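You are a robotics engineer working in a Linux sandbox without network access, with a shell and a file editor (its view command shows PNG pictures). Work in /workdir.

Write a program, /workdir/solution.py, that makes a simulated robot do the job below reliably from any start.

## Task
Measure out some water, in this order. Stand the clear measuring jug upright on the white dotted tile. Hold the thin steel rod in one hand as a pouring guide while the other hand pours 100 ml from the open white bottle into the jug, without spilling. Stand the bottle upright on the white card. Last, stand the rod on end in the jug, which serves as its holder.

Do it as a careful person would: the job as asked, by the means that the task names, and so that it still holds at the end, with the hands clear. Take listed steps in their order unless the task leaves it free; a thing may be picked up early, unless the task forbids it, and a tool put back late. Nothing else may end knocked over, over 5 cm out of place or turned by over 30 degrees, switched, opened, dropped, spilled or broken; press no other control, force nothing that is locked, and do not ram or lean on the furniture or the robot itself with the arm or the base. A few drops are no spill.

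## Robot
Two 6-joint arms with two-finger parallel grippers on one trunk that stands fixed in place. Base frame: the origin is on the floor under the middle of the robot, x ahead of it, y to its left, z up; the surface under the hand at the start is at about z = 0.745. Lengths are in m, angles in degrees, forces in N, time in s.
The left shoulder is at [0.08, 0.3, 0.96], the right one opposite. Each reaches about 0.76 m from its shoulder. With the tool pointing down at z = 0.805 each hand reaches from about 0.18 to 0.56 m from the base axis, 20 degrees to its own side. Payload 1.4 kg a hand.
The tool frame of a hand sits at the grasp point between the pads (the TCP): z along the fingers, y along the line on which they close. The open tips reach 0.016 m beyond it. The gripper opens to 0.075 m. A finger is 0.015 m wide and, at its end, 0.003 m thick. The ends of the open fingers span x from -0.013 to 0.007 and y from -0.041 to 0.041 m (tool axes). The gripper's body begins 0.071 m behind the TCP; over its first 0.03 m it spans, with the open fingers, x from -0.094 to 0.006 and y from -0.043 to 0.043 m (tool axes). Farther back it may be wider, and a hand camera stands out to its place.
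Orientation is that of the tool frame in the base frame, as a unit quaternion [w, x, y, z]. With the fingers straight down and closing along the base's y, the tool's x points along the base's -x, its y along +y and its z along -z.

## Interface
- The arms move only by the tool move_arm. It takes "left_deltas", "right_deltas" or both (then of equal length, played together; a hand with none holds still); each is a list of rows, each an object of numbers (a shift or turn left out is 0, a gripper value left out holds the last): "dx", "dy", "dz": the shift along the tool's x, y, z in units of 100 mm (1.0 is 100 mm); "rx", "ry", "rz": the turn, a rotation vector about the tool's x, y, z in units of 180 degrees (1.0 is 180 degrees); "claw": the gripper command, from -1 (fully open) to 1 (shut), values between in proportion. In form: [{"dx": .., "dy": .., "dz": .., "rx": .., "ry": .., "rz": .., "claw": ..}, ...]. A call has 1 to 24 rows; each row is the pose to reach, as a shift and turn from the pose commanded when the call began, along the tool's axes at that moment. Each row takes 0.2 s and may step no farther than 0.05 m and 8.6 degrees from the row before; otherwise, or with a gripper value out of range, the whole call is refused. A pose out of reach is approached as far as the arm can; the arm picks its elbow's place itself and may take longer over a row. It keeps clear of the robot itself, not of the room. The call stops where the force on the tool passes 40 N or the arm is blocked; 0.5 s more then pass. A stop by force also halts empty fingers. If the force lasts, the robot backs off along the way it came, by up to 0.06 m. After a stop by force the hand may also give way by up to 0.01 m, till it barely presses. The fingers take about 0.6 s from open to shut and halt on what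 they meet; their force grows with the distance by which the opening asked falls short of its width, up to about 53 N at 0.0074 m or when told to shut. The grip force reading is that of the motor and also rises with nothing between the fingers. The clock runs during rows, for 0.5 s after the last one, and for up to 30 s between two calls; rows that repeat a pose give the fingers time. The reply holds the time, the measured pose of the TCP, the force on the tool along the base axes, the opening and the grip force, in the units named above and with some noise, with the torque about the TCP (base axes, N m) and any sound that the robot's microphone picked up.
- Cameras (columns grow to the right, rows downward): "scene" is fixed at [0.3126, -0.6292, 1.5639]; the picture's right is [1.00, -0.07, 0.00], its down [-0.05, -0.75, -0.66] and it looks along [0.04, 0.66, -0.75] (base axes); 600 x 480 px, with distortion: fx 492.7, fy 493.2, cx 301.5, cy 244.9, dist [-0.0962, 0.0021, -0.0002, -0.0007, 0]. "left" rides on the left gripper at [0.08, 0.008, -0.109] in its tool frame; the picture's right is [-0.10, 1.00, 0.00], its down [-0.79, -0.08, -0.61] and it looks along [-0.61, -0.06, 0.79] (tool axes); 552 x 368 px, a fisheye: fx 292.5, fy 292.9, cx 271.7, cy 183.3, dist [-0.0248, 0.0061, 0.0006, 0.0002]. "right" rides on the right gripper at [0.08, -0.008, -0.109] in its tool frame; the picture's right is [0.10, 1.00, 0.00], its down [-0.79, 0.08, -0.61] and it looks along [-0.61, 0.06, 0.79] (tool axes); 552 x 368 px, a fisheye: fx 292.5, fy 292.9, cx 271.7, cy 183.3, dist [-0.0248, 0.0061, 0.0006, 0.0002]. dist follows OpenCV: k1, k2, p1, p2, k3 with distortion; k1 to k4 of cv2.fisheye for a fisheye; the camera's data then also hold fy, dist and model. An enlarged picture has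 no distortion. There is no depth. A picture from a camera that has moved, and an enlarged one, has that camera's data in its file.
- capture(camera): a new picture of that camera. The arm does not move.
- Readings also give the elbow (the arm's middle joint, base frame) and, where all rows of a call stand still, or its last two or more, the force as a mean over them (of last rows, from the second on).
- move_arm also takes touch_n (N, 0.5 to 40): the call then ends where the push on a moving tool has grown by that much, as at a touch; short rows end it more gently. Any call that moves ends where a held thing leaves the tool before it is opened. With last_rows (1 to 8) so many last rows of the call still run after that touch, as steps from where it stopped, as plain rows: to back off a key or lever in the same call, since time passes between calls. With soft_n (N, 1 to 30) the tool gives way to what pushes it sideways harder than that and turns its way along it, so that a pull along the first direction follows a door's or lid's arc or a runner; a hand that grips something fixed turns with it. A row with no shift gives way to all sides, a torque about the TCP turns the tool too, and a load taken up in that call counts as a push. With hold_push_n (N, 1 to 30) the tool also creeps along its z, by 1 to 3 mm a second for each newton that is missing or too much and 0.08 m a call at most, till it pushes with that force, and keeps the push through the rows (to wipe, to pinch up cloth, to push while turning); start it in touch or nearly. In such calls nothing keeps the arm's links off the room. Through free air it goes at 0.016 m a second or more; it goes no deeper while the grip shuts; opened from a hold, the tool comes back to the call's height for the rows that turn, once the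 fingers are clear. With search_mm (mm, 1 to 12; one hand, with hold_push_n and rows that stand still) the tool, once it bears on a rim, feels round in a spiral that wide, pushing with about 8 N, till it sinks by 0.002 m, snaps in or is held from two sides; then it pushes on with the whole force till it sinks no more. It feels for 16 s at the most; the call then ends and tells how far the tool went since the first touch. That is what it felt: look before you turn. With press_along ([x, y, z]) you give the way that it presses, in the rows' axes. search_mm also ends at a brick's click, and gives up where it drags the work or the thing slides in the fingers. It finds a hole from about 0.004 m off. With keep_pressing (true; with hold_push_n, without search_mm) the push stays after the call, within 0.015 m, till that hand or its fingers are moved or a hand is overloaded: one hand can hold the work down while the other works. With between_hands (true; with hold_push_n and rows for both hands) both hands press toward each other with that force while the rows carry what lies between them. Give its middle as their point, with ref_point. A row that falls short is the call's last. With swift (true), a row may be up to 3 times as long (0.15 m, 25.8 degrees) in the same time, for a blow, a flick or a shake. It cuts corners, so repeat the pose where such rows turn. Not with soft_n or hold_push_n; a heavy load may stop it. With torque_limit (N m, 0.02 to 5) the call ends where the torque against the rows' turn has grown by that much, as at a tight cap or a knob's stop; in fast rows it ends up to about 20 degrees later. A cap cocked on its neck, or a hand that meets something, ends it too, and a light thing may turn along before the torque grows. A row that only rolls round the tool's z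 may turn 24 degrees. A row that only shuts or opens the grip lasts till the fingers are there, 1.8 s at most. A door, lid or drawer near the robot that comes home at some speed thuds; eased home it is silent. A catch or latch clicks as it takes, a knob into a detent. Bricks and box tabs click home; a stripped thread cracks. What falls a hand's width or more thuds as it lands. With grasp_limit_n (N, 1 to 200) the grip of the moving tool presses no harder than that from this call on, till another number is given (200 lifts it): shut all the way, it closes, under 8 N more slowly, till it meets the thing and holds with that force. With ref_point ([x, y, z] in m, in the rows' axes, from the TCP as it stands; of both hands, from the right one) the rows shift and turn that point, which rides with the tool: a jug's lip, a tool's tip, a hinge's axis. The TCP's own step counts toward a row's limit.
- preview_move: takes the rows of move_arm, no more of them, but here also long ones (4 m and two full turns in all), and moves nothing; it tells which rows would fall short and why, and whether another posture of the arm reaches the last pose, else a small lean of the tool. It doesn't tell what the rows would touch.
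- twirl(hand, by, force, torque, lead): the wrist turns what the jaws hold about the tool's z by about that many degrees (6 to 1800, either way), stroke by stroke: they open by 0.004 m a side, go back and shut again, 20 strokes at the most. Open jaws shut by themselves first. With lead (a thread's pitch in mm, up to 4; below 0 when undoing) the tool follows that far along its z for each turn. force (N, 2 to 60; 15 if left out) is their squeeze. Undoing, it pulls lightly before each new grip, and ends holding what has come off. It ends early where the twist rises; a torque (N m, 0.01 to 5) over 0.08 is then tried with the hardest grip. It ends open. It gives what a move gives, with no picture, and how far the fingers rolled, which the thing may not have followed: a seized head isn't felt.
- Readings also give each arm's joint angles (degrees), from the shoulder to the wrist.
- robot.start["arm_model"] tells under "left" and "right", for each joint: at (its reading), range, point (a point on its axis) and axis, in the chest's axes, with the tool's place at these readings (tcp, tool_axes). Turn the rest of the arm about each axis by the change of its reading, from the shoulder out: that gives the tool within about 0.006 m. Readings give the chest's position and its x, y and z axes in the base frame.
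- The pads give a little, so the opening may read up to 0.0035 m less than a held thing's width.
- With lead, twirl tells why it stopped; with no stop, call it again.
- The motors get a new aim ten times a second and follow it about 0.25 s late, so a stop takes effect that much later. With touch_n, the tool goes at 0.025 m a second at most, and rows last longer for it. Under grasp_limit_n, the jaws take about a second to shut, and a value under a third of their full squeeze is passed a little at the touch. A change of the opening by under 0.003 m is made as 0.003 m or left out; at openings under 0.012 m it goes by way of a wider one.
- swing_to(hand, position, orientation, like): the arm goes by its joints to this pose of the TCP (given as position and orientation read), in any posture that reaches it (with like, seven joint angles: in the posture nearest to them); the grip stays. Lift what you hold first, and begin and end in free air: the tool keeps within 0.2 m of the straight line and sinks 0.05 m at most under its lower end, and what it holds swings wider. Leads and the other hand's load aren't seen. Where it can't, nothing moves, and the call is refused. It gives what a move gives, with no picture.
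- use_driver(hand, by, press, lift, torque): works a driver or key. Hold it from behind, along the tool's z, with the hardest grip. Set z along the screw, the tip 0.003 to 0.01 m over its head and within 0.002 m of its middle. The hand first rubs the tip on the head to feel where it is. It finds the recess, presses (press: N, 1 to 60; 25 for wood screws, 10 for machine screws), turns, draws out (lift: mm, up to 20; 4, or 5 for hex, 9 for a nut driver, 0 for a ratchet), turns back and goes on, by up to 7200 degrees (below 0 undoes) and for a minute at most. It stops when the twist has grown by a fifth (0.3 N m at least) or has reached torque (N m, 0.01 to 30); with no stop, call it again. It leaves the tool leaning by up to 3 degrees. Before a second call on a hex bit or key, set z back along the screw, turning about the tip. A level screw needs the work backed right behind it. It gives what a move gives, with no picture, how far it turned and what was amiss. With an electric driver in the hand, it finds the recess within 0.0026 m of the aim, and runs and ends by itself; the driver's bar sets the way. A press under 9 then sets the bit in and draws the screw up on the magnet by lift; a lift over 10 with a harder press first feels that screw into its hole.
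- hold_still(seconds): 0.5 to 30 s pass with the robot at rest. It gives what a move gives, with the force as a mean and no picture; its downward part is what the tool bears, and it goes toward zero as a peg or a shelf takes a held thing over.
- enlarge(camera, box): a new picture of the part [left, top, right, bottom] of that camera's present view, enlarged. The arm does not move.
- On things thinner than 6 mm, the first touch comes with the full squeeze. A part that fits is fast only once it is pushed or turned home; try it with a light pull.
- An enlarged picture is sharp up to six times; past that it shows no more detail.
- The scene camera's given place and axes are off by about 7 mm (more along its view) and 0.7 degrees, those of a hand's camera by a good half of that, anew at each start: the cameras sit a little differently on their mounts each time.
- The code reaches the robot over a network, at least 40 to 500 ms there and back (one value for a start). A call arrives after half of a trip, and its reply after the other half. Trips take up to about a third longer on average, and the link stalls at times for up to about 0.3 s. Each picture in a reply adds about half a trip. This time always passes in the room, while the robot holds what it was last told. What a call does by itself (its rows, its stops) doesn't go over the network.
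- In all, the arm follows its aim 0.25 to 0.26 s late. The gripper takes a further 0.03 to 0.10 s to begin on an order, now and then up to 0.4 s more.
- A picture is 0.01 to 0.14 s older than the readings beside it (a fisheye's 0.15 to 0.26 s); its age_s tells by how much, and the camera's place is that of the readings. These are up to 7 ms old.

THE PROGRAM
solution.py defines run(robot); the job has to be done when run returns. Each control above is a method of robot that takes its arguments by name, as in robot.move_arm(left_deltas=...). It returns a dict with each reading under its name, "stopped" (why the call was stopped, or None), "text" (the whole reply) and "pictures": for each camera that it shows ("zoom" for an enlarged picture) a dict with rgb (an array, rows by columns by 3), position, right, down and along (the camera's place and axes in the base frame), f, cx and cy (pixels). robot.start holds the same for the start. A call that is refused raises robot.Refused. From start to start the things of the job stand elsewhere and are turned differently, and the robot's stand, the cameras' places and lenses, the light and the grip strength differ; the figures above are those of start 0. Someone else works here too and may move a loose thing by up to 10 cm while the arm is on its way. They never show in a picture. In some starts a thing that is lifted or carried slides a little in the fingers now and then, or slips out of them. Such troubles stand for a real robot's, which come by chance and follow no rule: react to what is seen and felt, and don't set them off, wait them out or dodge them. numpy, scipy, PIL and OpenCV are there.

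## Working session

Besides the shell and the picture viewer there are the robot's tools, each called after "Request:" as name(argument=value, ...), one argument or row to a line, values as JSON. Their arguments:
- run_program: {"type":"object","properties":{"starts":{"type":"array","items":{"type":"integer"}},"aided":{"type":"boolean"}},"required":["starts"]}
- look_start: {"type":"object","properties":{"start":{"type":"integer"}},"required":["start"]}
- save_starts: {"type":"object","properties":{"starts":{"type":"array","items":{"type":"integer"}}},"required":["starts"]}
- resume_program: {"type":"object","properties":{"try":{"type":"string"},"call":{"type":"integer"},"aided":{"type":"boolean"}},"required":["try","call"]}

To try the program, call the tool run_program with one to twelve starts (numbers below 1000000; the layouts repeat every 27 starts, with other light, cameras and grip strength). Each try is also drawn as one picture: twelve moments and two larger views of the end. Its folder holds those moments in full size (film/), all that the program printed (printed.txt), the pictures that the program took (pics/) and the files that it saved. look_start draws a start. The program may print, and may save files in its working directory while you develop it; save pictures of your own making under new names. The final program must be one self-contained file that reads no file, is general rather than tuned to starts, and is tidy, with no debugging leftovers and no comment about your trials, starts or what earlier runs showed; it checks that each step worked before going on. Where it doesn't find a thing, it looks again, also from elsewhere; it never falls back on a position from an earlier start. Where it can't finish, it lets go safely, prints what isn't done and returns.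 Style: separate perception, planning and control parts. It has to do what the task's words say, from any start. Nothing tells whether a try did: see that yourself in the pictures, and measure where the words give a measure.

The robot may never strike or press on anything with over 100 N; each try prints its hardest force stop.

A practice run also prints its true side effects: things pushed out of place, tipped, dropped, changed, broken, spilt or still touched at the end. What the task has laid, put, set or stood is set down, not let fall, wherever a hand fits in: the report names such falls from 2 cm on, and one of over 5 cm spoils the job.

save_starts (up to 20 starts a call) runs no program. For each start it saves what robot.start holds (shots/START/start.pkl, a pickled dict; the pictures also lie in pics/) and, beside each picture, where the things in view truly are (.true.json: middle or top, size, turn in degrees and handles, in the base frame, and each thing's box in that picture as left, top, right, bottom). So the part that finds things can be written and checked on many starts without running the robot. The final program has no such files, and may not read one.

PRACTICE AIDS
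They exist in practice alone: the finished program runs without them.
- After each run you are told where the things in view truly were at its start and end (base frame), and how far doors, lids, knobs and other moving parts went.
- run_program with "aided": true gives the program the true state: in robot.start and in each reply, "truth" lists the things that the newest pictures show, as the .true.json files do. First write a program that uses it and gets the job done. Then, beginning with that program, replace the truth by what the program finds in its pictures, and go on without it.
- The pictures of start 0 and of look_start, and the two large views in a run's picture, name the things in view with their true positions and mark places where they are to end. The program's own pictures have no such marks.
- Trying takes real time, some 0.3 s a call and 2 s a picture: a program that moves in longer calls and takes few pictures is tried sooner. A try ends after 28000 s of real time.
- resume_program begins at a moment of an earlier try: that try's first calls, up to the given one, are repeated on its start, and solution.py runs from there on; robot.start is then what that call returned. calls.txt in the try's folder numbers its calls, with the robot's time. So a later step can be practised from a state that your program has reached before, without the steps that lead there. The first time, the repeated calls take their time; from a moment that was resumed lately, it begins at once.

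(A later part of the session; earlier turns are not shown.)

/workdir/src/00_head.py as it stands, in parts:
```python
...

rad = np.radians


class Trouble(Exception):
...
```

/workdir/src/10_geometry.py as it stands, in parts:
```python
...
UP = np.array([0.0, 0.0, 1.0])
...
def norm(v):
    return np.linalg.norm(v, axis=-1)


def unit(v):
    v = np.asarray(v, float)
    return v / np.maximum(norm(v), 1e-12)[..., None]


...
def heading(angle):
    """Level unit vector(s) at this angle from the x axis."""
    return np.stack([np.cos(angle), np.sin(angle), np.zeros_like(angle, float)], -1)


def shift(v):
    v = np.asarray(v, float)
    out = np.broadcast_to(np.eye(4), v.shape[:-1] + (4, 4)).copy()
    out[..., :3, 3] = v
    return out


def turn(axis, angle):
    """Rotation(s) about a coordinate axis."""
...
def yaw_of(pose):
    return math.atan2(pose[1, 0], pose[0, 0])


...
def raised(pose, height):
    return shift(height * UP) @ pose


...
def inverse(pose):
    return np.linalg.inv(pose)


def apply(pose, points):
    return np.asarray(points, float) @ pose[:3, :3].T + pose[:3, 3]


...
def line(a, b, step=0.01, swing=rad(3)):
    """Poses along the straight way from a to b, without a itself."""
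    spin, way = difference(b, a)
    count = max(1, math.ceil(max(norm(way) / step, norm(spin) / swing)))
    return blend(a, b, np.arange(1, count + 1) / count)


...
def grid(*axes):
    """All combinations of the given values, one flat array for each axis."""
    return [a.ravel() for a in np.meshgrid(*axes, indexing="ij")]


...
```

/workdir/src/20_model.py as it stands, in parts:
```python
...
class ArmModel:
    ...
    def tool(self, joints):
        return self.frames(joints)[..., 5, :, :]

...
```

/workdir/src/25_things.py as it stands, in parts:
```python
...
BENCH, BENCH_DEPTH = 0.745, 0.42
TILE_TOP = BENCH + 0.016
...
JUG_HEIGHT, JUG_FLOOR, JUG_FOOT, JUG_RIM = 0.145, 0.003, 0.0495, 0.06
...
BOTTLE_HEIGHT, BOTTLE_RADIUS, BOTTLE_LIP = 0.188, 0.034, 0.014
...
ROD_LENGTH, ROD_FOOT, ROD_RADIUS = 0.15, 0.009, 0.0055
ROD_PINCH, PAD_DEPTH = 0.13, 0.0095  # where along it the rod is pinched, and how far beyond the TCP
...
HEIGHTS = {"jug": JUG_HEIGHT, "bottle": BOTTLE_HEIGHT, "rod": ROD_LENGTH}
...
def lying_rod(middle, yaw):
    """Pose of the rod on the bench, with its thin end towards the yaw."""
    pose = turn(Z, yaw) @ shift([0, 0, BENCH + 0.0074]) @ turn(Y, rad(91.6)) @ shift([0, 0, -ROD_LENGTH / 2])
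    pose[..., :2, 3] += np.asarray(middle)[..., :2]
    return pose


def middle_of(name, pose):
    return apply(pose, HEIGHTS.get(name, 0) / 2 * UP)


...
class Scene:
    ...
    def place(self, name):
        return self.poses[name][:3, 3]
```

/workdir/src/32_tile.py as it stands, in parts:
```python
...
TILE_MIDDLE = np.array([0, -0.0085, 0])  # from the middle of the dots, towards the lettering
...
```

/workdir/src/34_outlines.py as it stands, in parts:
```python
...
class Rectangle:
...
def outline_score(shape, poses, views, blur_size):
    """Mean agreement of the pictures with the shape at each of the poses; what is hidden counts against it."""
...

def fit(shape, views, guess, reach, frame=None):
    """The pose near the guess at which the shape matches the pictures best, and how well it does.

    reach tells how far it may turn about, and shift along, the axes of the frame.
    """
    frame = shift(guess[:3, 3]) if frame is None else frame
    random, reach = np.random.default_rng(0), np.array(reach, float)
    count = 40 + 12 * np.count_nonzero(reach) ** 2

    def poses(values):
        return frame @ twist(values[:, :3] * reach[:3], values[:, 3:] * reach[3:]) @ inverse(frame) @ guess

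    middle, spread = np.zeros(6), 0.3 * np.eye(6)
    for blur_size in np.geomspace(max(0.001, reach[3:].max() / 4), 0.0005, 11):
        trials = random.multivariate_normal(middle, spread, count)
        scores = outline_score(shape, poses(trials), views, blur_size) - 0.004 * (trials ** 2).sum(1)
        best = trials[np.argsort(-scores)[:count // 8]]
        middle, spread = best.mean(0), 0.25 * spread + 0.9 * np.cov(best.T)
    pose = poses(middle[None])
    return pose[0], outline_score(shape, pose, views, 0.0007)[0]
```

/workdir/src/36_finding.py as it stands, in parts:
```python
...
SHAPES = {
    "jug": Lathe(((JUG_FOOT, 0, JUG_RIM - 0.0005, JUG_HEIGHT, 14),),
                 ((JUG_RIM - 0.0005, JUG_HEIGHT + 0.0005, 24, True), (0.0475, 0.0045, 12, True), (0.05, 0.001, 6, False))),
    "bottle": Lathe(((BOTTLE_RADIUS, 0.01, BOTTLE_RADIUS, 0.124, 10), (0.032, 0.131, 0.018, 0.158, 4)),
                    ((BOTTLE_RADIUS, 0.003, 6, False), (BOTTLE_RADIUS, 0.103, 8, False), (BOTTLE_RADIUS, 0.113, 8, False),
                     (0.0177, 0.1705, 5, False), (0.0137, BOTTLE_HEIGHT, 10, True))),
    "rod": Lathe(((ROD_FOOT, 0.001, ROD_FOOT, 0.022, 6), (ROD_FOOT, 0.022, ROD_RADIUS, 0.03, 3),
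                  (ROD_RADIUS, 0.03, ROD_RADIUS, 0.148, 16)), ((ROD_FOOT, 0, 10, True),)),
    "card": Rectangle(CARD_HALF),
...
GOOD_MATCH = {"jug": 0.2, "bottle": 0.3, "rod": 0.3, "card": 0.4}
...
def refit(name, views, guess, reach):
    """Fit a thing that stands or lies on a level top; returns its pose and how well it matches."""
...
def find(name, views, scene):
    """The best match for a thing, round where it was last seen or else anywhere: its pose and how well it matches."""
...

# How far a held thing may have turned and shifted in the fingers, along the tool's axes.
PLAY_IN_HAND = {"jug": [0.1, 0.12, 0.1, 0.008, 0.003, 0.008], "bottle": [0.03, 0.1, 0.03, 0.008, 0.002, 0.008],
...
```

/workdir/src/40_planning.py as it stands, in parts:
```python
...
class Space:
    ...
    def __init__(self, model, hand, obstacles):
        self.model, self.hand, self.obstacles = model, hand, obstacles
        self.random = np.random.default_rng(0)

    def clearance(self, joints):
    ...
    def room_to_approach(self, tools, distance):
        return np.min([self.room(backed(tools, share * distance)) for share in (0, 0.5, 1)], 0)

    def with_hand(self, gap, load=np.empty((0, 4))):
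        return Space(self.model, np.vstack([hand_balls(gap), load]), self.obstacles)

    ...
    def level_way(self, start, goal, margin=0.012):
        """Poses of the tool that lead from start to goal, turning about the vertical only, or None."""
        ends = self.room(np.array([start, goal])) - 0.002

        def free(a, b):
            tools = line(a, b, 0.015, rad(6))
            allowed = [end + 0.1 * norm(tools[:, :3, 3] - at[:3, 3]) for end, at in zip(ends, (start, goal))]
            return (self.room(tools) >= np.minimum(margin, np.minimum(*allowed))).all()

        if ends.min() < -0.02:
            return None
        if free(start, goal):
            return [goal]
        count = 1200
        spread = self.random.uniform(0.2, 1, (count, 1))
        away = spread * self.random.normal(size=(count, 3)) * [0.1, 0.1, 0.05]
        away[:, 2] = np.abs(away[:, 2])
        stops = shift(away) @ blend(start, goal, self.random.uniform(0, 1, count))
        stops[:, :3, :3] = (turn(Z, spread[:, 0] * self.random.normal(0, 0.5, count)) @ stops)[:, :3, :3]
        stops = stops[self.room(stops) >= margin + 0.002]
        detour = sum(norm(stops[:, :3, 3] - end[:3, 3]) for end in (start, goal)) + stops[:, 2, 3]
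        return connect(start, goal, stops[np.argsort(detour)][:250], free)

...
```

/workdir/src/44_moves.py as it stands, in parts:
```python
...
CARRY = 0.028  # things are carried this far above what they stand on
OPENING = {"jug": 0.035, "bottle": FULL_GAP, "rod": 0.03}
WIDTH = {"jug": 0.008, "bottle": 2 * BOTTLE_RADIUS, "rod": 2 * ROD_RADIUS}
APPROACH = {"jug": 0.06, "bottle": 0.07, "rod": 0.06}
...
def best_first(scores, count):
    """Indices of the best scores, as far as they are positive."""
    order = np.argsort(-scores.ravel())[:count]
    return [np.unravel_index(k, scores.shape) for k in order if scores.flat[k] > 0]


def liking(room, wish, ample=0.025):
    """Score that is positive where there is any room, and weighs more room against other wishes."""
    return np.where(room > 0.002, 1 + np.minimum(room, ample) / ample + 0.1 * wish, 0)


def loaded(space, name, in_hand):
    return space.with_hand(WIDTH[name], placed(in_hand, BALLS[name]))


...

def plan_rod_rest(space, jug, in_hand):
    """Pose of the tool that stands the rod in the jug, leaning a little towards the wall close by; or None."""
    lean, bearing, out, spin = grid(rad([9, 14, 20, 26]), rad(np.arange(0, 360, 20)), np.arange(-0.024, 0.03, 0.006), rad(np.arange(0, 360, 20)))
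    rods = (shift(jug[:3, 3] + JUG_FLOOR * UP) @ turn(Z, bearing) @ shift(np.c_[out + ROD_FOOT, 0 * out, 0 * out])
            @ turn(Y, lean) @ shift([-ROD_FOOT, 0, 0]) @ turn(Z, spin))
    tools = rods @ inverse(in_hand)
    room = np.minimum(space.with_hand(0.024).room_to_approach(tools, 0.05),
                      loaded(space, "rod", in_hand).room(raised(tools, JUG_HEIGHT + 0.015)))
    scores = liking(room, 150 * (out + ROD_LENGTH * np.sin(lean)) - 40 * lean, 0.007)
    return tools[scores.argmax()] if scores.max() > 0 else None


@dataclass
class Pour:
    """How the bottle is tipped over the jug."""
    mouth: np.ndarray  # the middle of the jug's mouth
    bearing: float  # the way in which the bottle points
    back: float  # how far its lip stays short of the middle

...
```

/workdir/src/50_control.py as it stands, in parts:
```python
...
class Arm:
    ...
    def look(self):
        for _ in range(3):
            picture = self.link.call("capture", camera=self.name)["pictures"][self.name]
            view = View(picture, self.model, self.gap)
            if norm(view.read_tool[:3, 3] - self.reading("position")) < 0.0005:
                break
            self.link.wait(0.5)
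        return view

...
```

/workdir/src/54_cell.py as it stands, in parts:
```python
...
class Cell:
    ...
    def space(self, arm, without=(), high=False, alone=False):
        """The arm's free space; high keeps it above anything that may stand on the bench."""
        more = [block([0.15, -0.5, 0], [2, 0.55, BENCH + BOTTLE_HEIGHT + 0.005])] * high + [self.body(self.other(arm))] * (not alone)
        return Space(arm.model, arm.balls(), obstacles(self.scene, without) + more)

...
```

View /workdir/pics/k1.png

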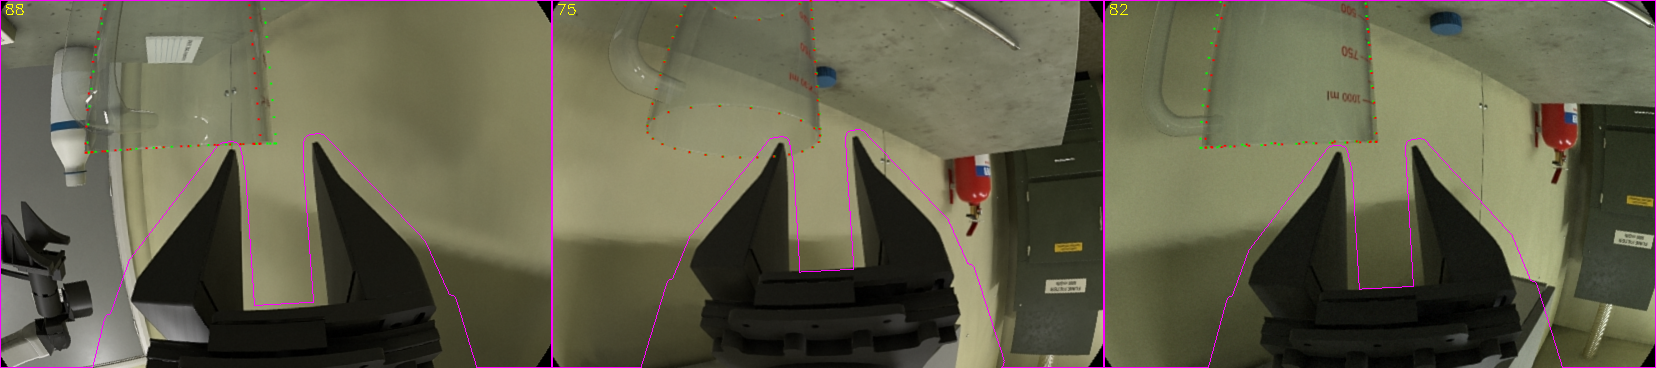

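```bash
cd /workdir && cp -r src dev/src_013 && python3 - <<'E'
def sub(p,a,b):
    s=open(p).read();assert s.count(a)==1,(p,a,s.count(a));open(p,'w').write(s.replace(a,b))
sub('src/00_head.py','rad = np.radians\n','rad = np.radians\nRANDOM = np.random.default_rng(0)\n')
s=open('src/40_planning.py').read().replace("        self.random = np.random.default_rng(0)\n","").replace("self.random.","RANDOM.");open('src/40_planning.py','w').write(s)
sub('src/34_outlines.py','''def fit(shape, views, guess, reach, frame=None):
    """The pose near the guess at which the shape matches the pictures best, and how well it does.

    reach tells how far it may turn about, and shift along, the axes of the frame.
    """
    frame = shift(guess[:3, 3]) if frame is None else frame
    random, reach = np.random.default_rng(0), np.array(reach, float)
    count''','''def fit(shape, views, guess, reach, frame=None, caution=0.004):
    """The pose near the guess at which the shape matches the pictures best, and how well it does.

    reach tells how far it may turn about, and shift along, the axes of the frame; going that far costs the caution.
    """
    frame = shift(guess[:3, 3]) if frame is None else frame
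    reach = np.array(reach, float)
    count''')
sub('src/34_outlines.py','random.multivariate_normal(middle, spread, count)','RANDOM.multivariate_normal(middle, spread, count)')
sub('src/34_outlines.py','- 0.004 * (trials','- caution * (trials')
sub('src/36_finding.py','''                    ((BOTTLE_RADIUS, 0.003, 6, False), (BOTTLE_RADIUS, 0.103, 8, False), (BOTTLE_RADIUS, 0.113, 8, False),
                     (0.0177''','''                    (*((BOTTLE_RADIUS, height, 8, False) for height in (0.004, 0.038, 0.103, 0.113)),
                     (0.0177''')
sub('src/36_finding.py','''(ROD_RADIUS, 0.03, ROD_RADIUS, 0.148, 16)), ((ROD_FOOT, 0, 10, True),)),''','''(ROD_RADIUS, 0.03, ROD_RADIUS, 0.148, 16)), ((ROD_FOOT, 0, 10, True), (0.005, ROD_LENGTH, 6, True))),''')
s=open('src/36_finding.py').read();i=s.index('# How far a held thing may have')
s=s[:i]+'''def still_there(name, views, scene):
    """Whether the views bear out the place where a thing was last seen."""
    match = refit(name, views, scene[name], 0.003)[1]
    rival, rival_match = find(name, views, scene)
    return match > 0.7 * GOOD_MATCH[name] and (rival_match < match + 0.04 or apart(name, rival, scene[name]) < 0.01)


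# How far a held thing may have turned and shifted about the pads; y is the line on which they close, z the thing's axis.
PLAY_IN_HAND = {"jug": [0.04, 0.08, 0.2, 0.004, 0.003, 0.008], "bottle": [0.02, 0.1, 0, 0.005, 0.002, 0.008],
                "rod": [0.03, 0.3, 0, 0.003, 0.002, 0.008]}


def find_in_hand(name, views, tool, guess):
    """Pose of a held thing in the tool frame, and how well it matches."""
    play, slides = np.array(PLAY_IN_HAND[name]), np.array([0, 0, -0.008, -0.016, -0.026, 0.008])
    if name == "rod" and len({view.model for view in views}) == 1:
        play[[3, 5]], slides = 0, slides[:2]  # the hand's own camera looks along the rod
    pose = tool @ guess
    frame = shift(apply(tool, PAD_DEPTH * UP))
    frame[:3, 2], frame[:3, 0] = pose[:3, 2], unit(np.cross(tool[:3, 1], pose[:3, 2]))
    frame[:3, 1] = np.cross(frame[:3, 2], frame[:3, 0])
    fits = [fit(SHAPES[name], views, pose @ shift(slide * UP), play, frame, 0.015) for slide in slides]
    found, match = max(fits, key=lambda entry: entry[1] - 2 * apart(name, entry[0], pose))
    return inverse(tool) @ found, match


def find_rod_in_jug(views, jug, guess):
    """The best match for a rod that stands on the jug's floor: its pose and how well it matches."""
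    lean, bearing, out, veer = grid(rad(np.arange(0, 38, 4)), rad(np.arange(0, 360, 10)), np.arange(0, 0.04, 0.006),
                                    rad(np.arange(0, 360, 20)))
    rods = leaning_rod(jug[:3, 3] + out[:, None] * heading(bearing + veer), bearing, lean)
    reach = norm((rods[:, :3, 3] + ROD_LENGTH * rods[:, :3, 2] - jug[:3, 3])[:, :2])
    rods = rods[(lean == 0) | (np.abs(reach - JUG_RIM + 0.009) < 0.005)]
    best = np.argsort(-outline_score(SHAPES["rod"], rods, views, 0.002))[:3]
    return max((fit(SHAPES["rod"], views, rod, [0.08, 0.08, 0, 0.008, 0.008, 0]) for rod in [guess, *rods[best]]),
               key=lambda found: found[1])


'''
open('src/36_finding.py','w').write(s)
sub('src/25_things.py','''def middle_of(name, pose):
    return apply(pose, HEIGHTS.get(name, 0) / 2 * UP)
''','''def leaning_rod(place, bearing, lean):
    """Pose of the rod on the floor of a jug whose foot is level with this place, leaning towards the bearing."""
    return shift(place + JUG_FLOOR * UP) @ turn(Z, bearing) @ shift([ROD_FOOT, 0, 0]) @ turn(Y, lean) @ shift([-ROD_FOOT, 0, 0])


def middle_of(name, pose):
    return apply(pose, HEIGHTS.get(name, 0) / 2 * UP)


def apart(name, pose, other):
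    return norm(middle_of(name, pose) - middle_of(name, other))
''')
sub('src/25_things.py','''        return self.poses[name][:3, 3]
''','''        return self.poses[name][:3, 3]

    def dots(self):
        return self.poses["tile"] @ shift(-TILE_MIDDLE)

    def landing(self, name, pose):
        """Where a thing comes to rest if it falls straight down from this pose."""
        if name == "rod":
            return lying_rod(middle_of(name, pose), math.atan2(pose[1, 2], pose[0, 2]))
        over_tile = norm((pose[:3, 3] - self.place("tile"))[:2]) < 0.045
        return shift([*pose[:2, 3], TILE_TOP if over_tile else BENCH]) @ turn(Z, yaw_of(pose))
''')
s=open('src/44_moves.py').read();i=s.index('def plan_rod_rest');j=s.index('@dataclass\nclass Pour')
s=s[:i]+'''def plan_rod_rest(space, jug, in_hand):
    """Poses of the tool with the rod over the jug's mouth, and standing inside it, about to lean on the wall; or None."""
    lean, bearing, gap, spin = grid(rad([11, 15, 19, 24]), rad(np.arange(0, 360, 20)), (0.01, 0.014, 0.02), rad(np.arange(0, 360, 20)))
    out = JUG_RIM - ROD_RADIUS - gap - (JUG_HEIGHT - JUG_FLOOR) * np.tan(lean)
    tools = leaning_rod(jug[:3, 3] + out[:, None] * heading(bearing), bearing, lean) @ turn(Z, spin) @ inverse(in_hand)
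    carrying = loaded(space, "rod", in_hand)
    room = np.minimum(space.with_hand(ROD_RELEASE).room_to_approach(tools, APPROACH["rod"]), carrying.room(raised(tools, CARRY)))
    for more in rad([0, 10, 20]):
        mouth = jug[:3, 3] + (JUG_HEIGHT + 0.012) * UP + (out - 0.08 * more)[:, None] * heading(bearing)
        entries = leaning_rod(mouth, bearing, lean + more) @ turn(Z, spin) @ inverse(in_hand)
        scores = liking(np.minimum(room, carrying.room(entries) - 0.006), -60 * lean - 400 * gap + 40, 0.006)
        for index in best_first(scores, 20):
            if carrying.room(line(entries[index], raised(tools[index], CARRY))).min() > 0.002:
                return entries[index], tools[index]
    return None


'''+s[j:]
s=s.replace('''WIDTH = {"jug"''','''ROD_RELEASE = 0.022
WIDTH = {"jug"''')
open('src/44_moves.py','w').write(s)
sub('src/50_control.py','< 0.0005:','< 0.001:')
E
cat dev/plan3.py
```

```text
from lib import *
from common import truth
import time
def scene_of(s):
    T=truth(s);sc=Scene(T['bottle cap']['centre'][0]-.34);sc.poses={n:true_pose(T,n) for n in ('jug','tile','bottle','card','rod','cap')};return sc
_v=load('007')
M={h:[x.model for x in _v if x.model.name==h][0] for h in SIDES}
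for m in M.values(): m.set_errors(np.zeros(18))
def park(h): return tool_pose([.27,.33*SIDES[h],1.0],-rad(20)*SIDES[h],rad(78))
def sp(h,sc,without=(),other=True):
    o='left' if h=='right' else 'right'
    return Space(M[h],hand_balls(.075),obstacles(sc,without)+[Space(M[o],hand_balls(.075),[]).as_obstacle(M[o].solve(park(o)))]*other)
if __name__=='__main__':
  for s in range(27):
    sc=scene_of(s);t=time.time()
    J={h:plan_jug_grasp(sp(h,sc,['jug']),sc['jug'],sc.place('tile')) for h in SIDES};out=[f"{h[0]}{J[h][0] if J[h] else 0:.1f}" for h in SIDES]
    h=max(J,key=lambda h:J[h][0] if J[h] else 0);g=J[h][1];_,tool,way=plan_set_down(sp(h,sc,['jug']),'jug',inverse(g),raised(sc['jug'],CARRY)@g,sc.place('tile'))
    sc.poses['jug']=tool@inverse(g);out+=[f"yaw{np.degrees(yaw_of(sc['jug'])):4.0f} n{len(way)} {time.time()-t:.1f}s"];t=time.time()
    S=sp('left',sc,['rod']);R=plan_rod_raising(S,sc['rod'])
    if R is None:
        Q=plan_rod_shift(S,sc);out+=['shift',None if Q is None else f"{norm(difference(Q[0],Q[1])[1]):.2f} {np.degrees(norm(difference(Q[0],Q[1])[0])):.0f}"]
    out+=[f'{time.time()-t:.1f}s'];t=time.time()
    del sc.poses['rod']
    b=inverse(tool_pose([0,0,.08],0,rad(25)));S=sp('right',sc,['bottle'],False);P=pours(S,sc['jug'],b);out+=[len(P),f'{time.time()-t:.1f}s'];t=time.time()
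    rod=shift([0,0,PAD_DEPTH+ROD_PINCH])@turn(Y,math.pi);dots=apply(sc['tile']@shift(-TILE_MIDDLE),TILE_DOTS);dots=dots[norm(dots-sc.place('jug'))<.04]
    F=[]
    for score,pour,bh in P[::2]:
        G=plan_guide(sp('left',sc,['bottle'],False),loaded(S,'bottle',bh),pour,bh,rod,dots)
        if G: F.append((score+G[0],score,pour,G))
    if F:
        _,score,pour,G=max(F,key=lambda f:f[0]);out+=[f'{len(F)} pour {score:.2f} b{np.degrees(pour.bearing):.0f} back{norm((pour.lip-sc.place("jug"))[:2]):.3f} seen {G[2]}/{len(dots)} slant {np.degrees(G[3]):.0f} veer {np.degrees(G[4]):.0f} room {G[5]:.3f}']
    Q=plan_rod_rest(sp('left',sc),sc['jug'],rod);out+=['rest',None if Q is None else f'{np.degrees(Q[1]):.0f} {Q[2]:.3f} {Q[3]:.3f}']
    print(s,*out,f'{time.time()-t:.1f}s',flush=True)
```

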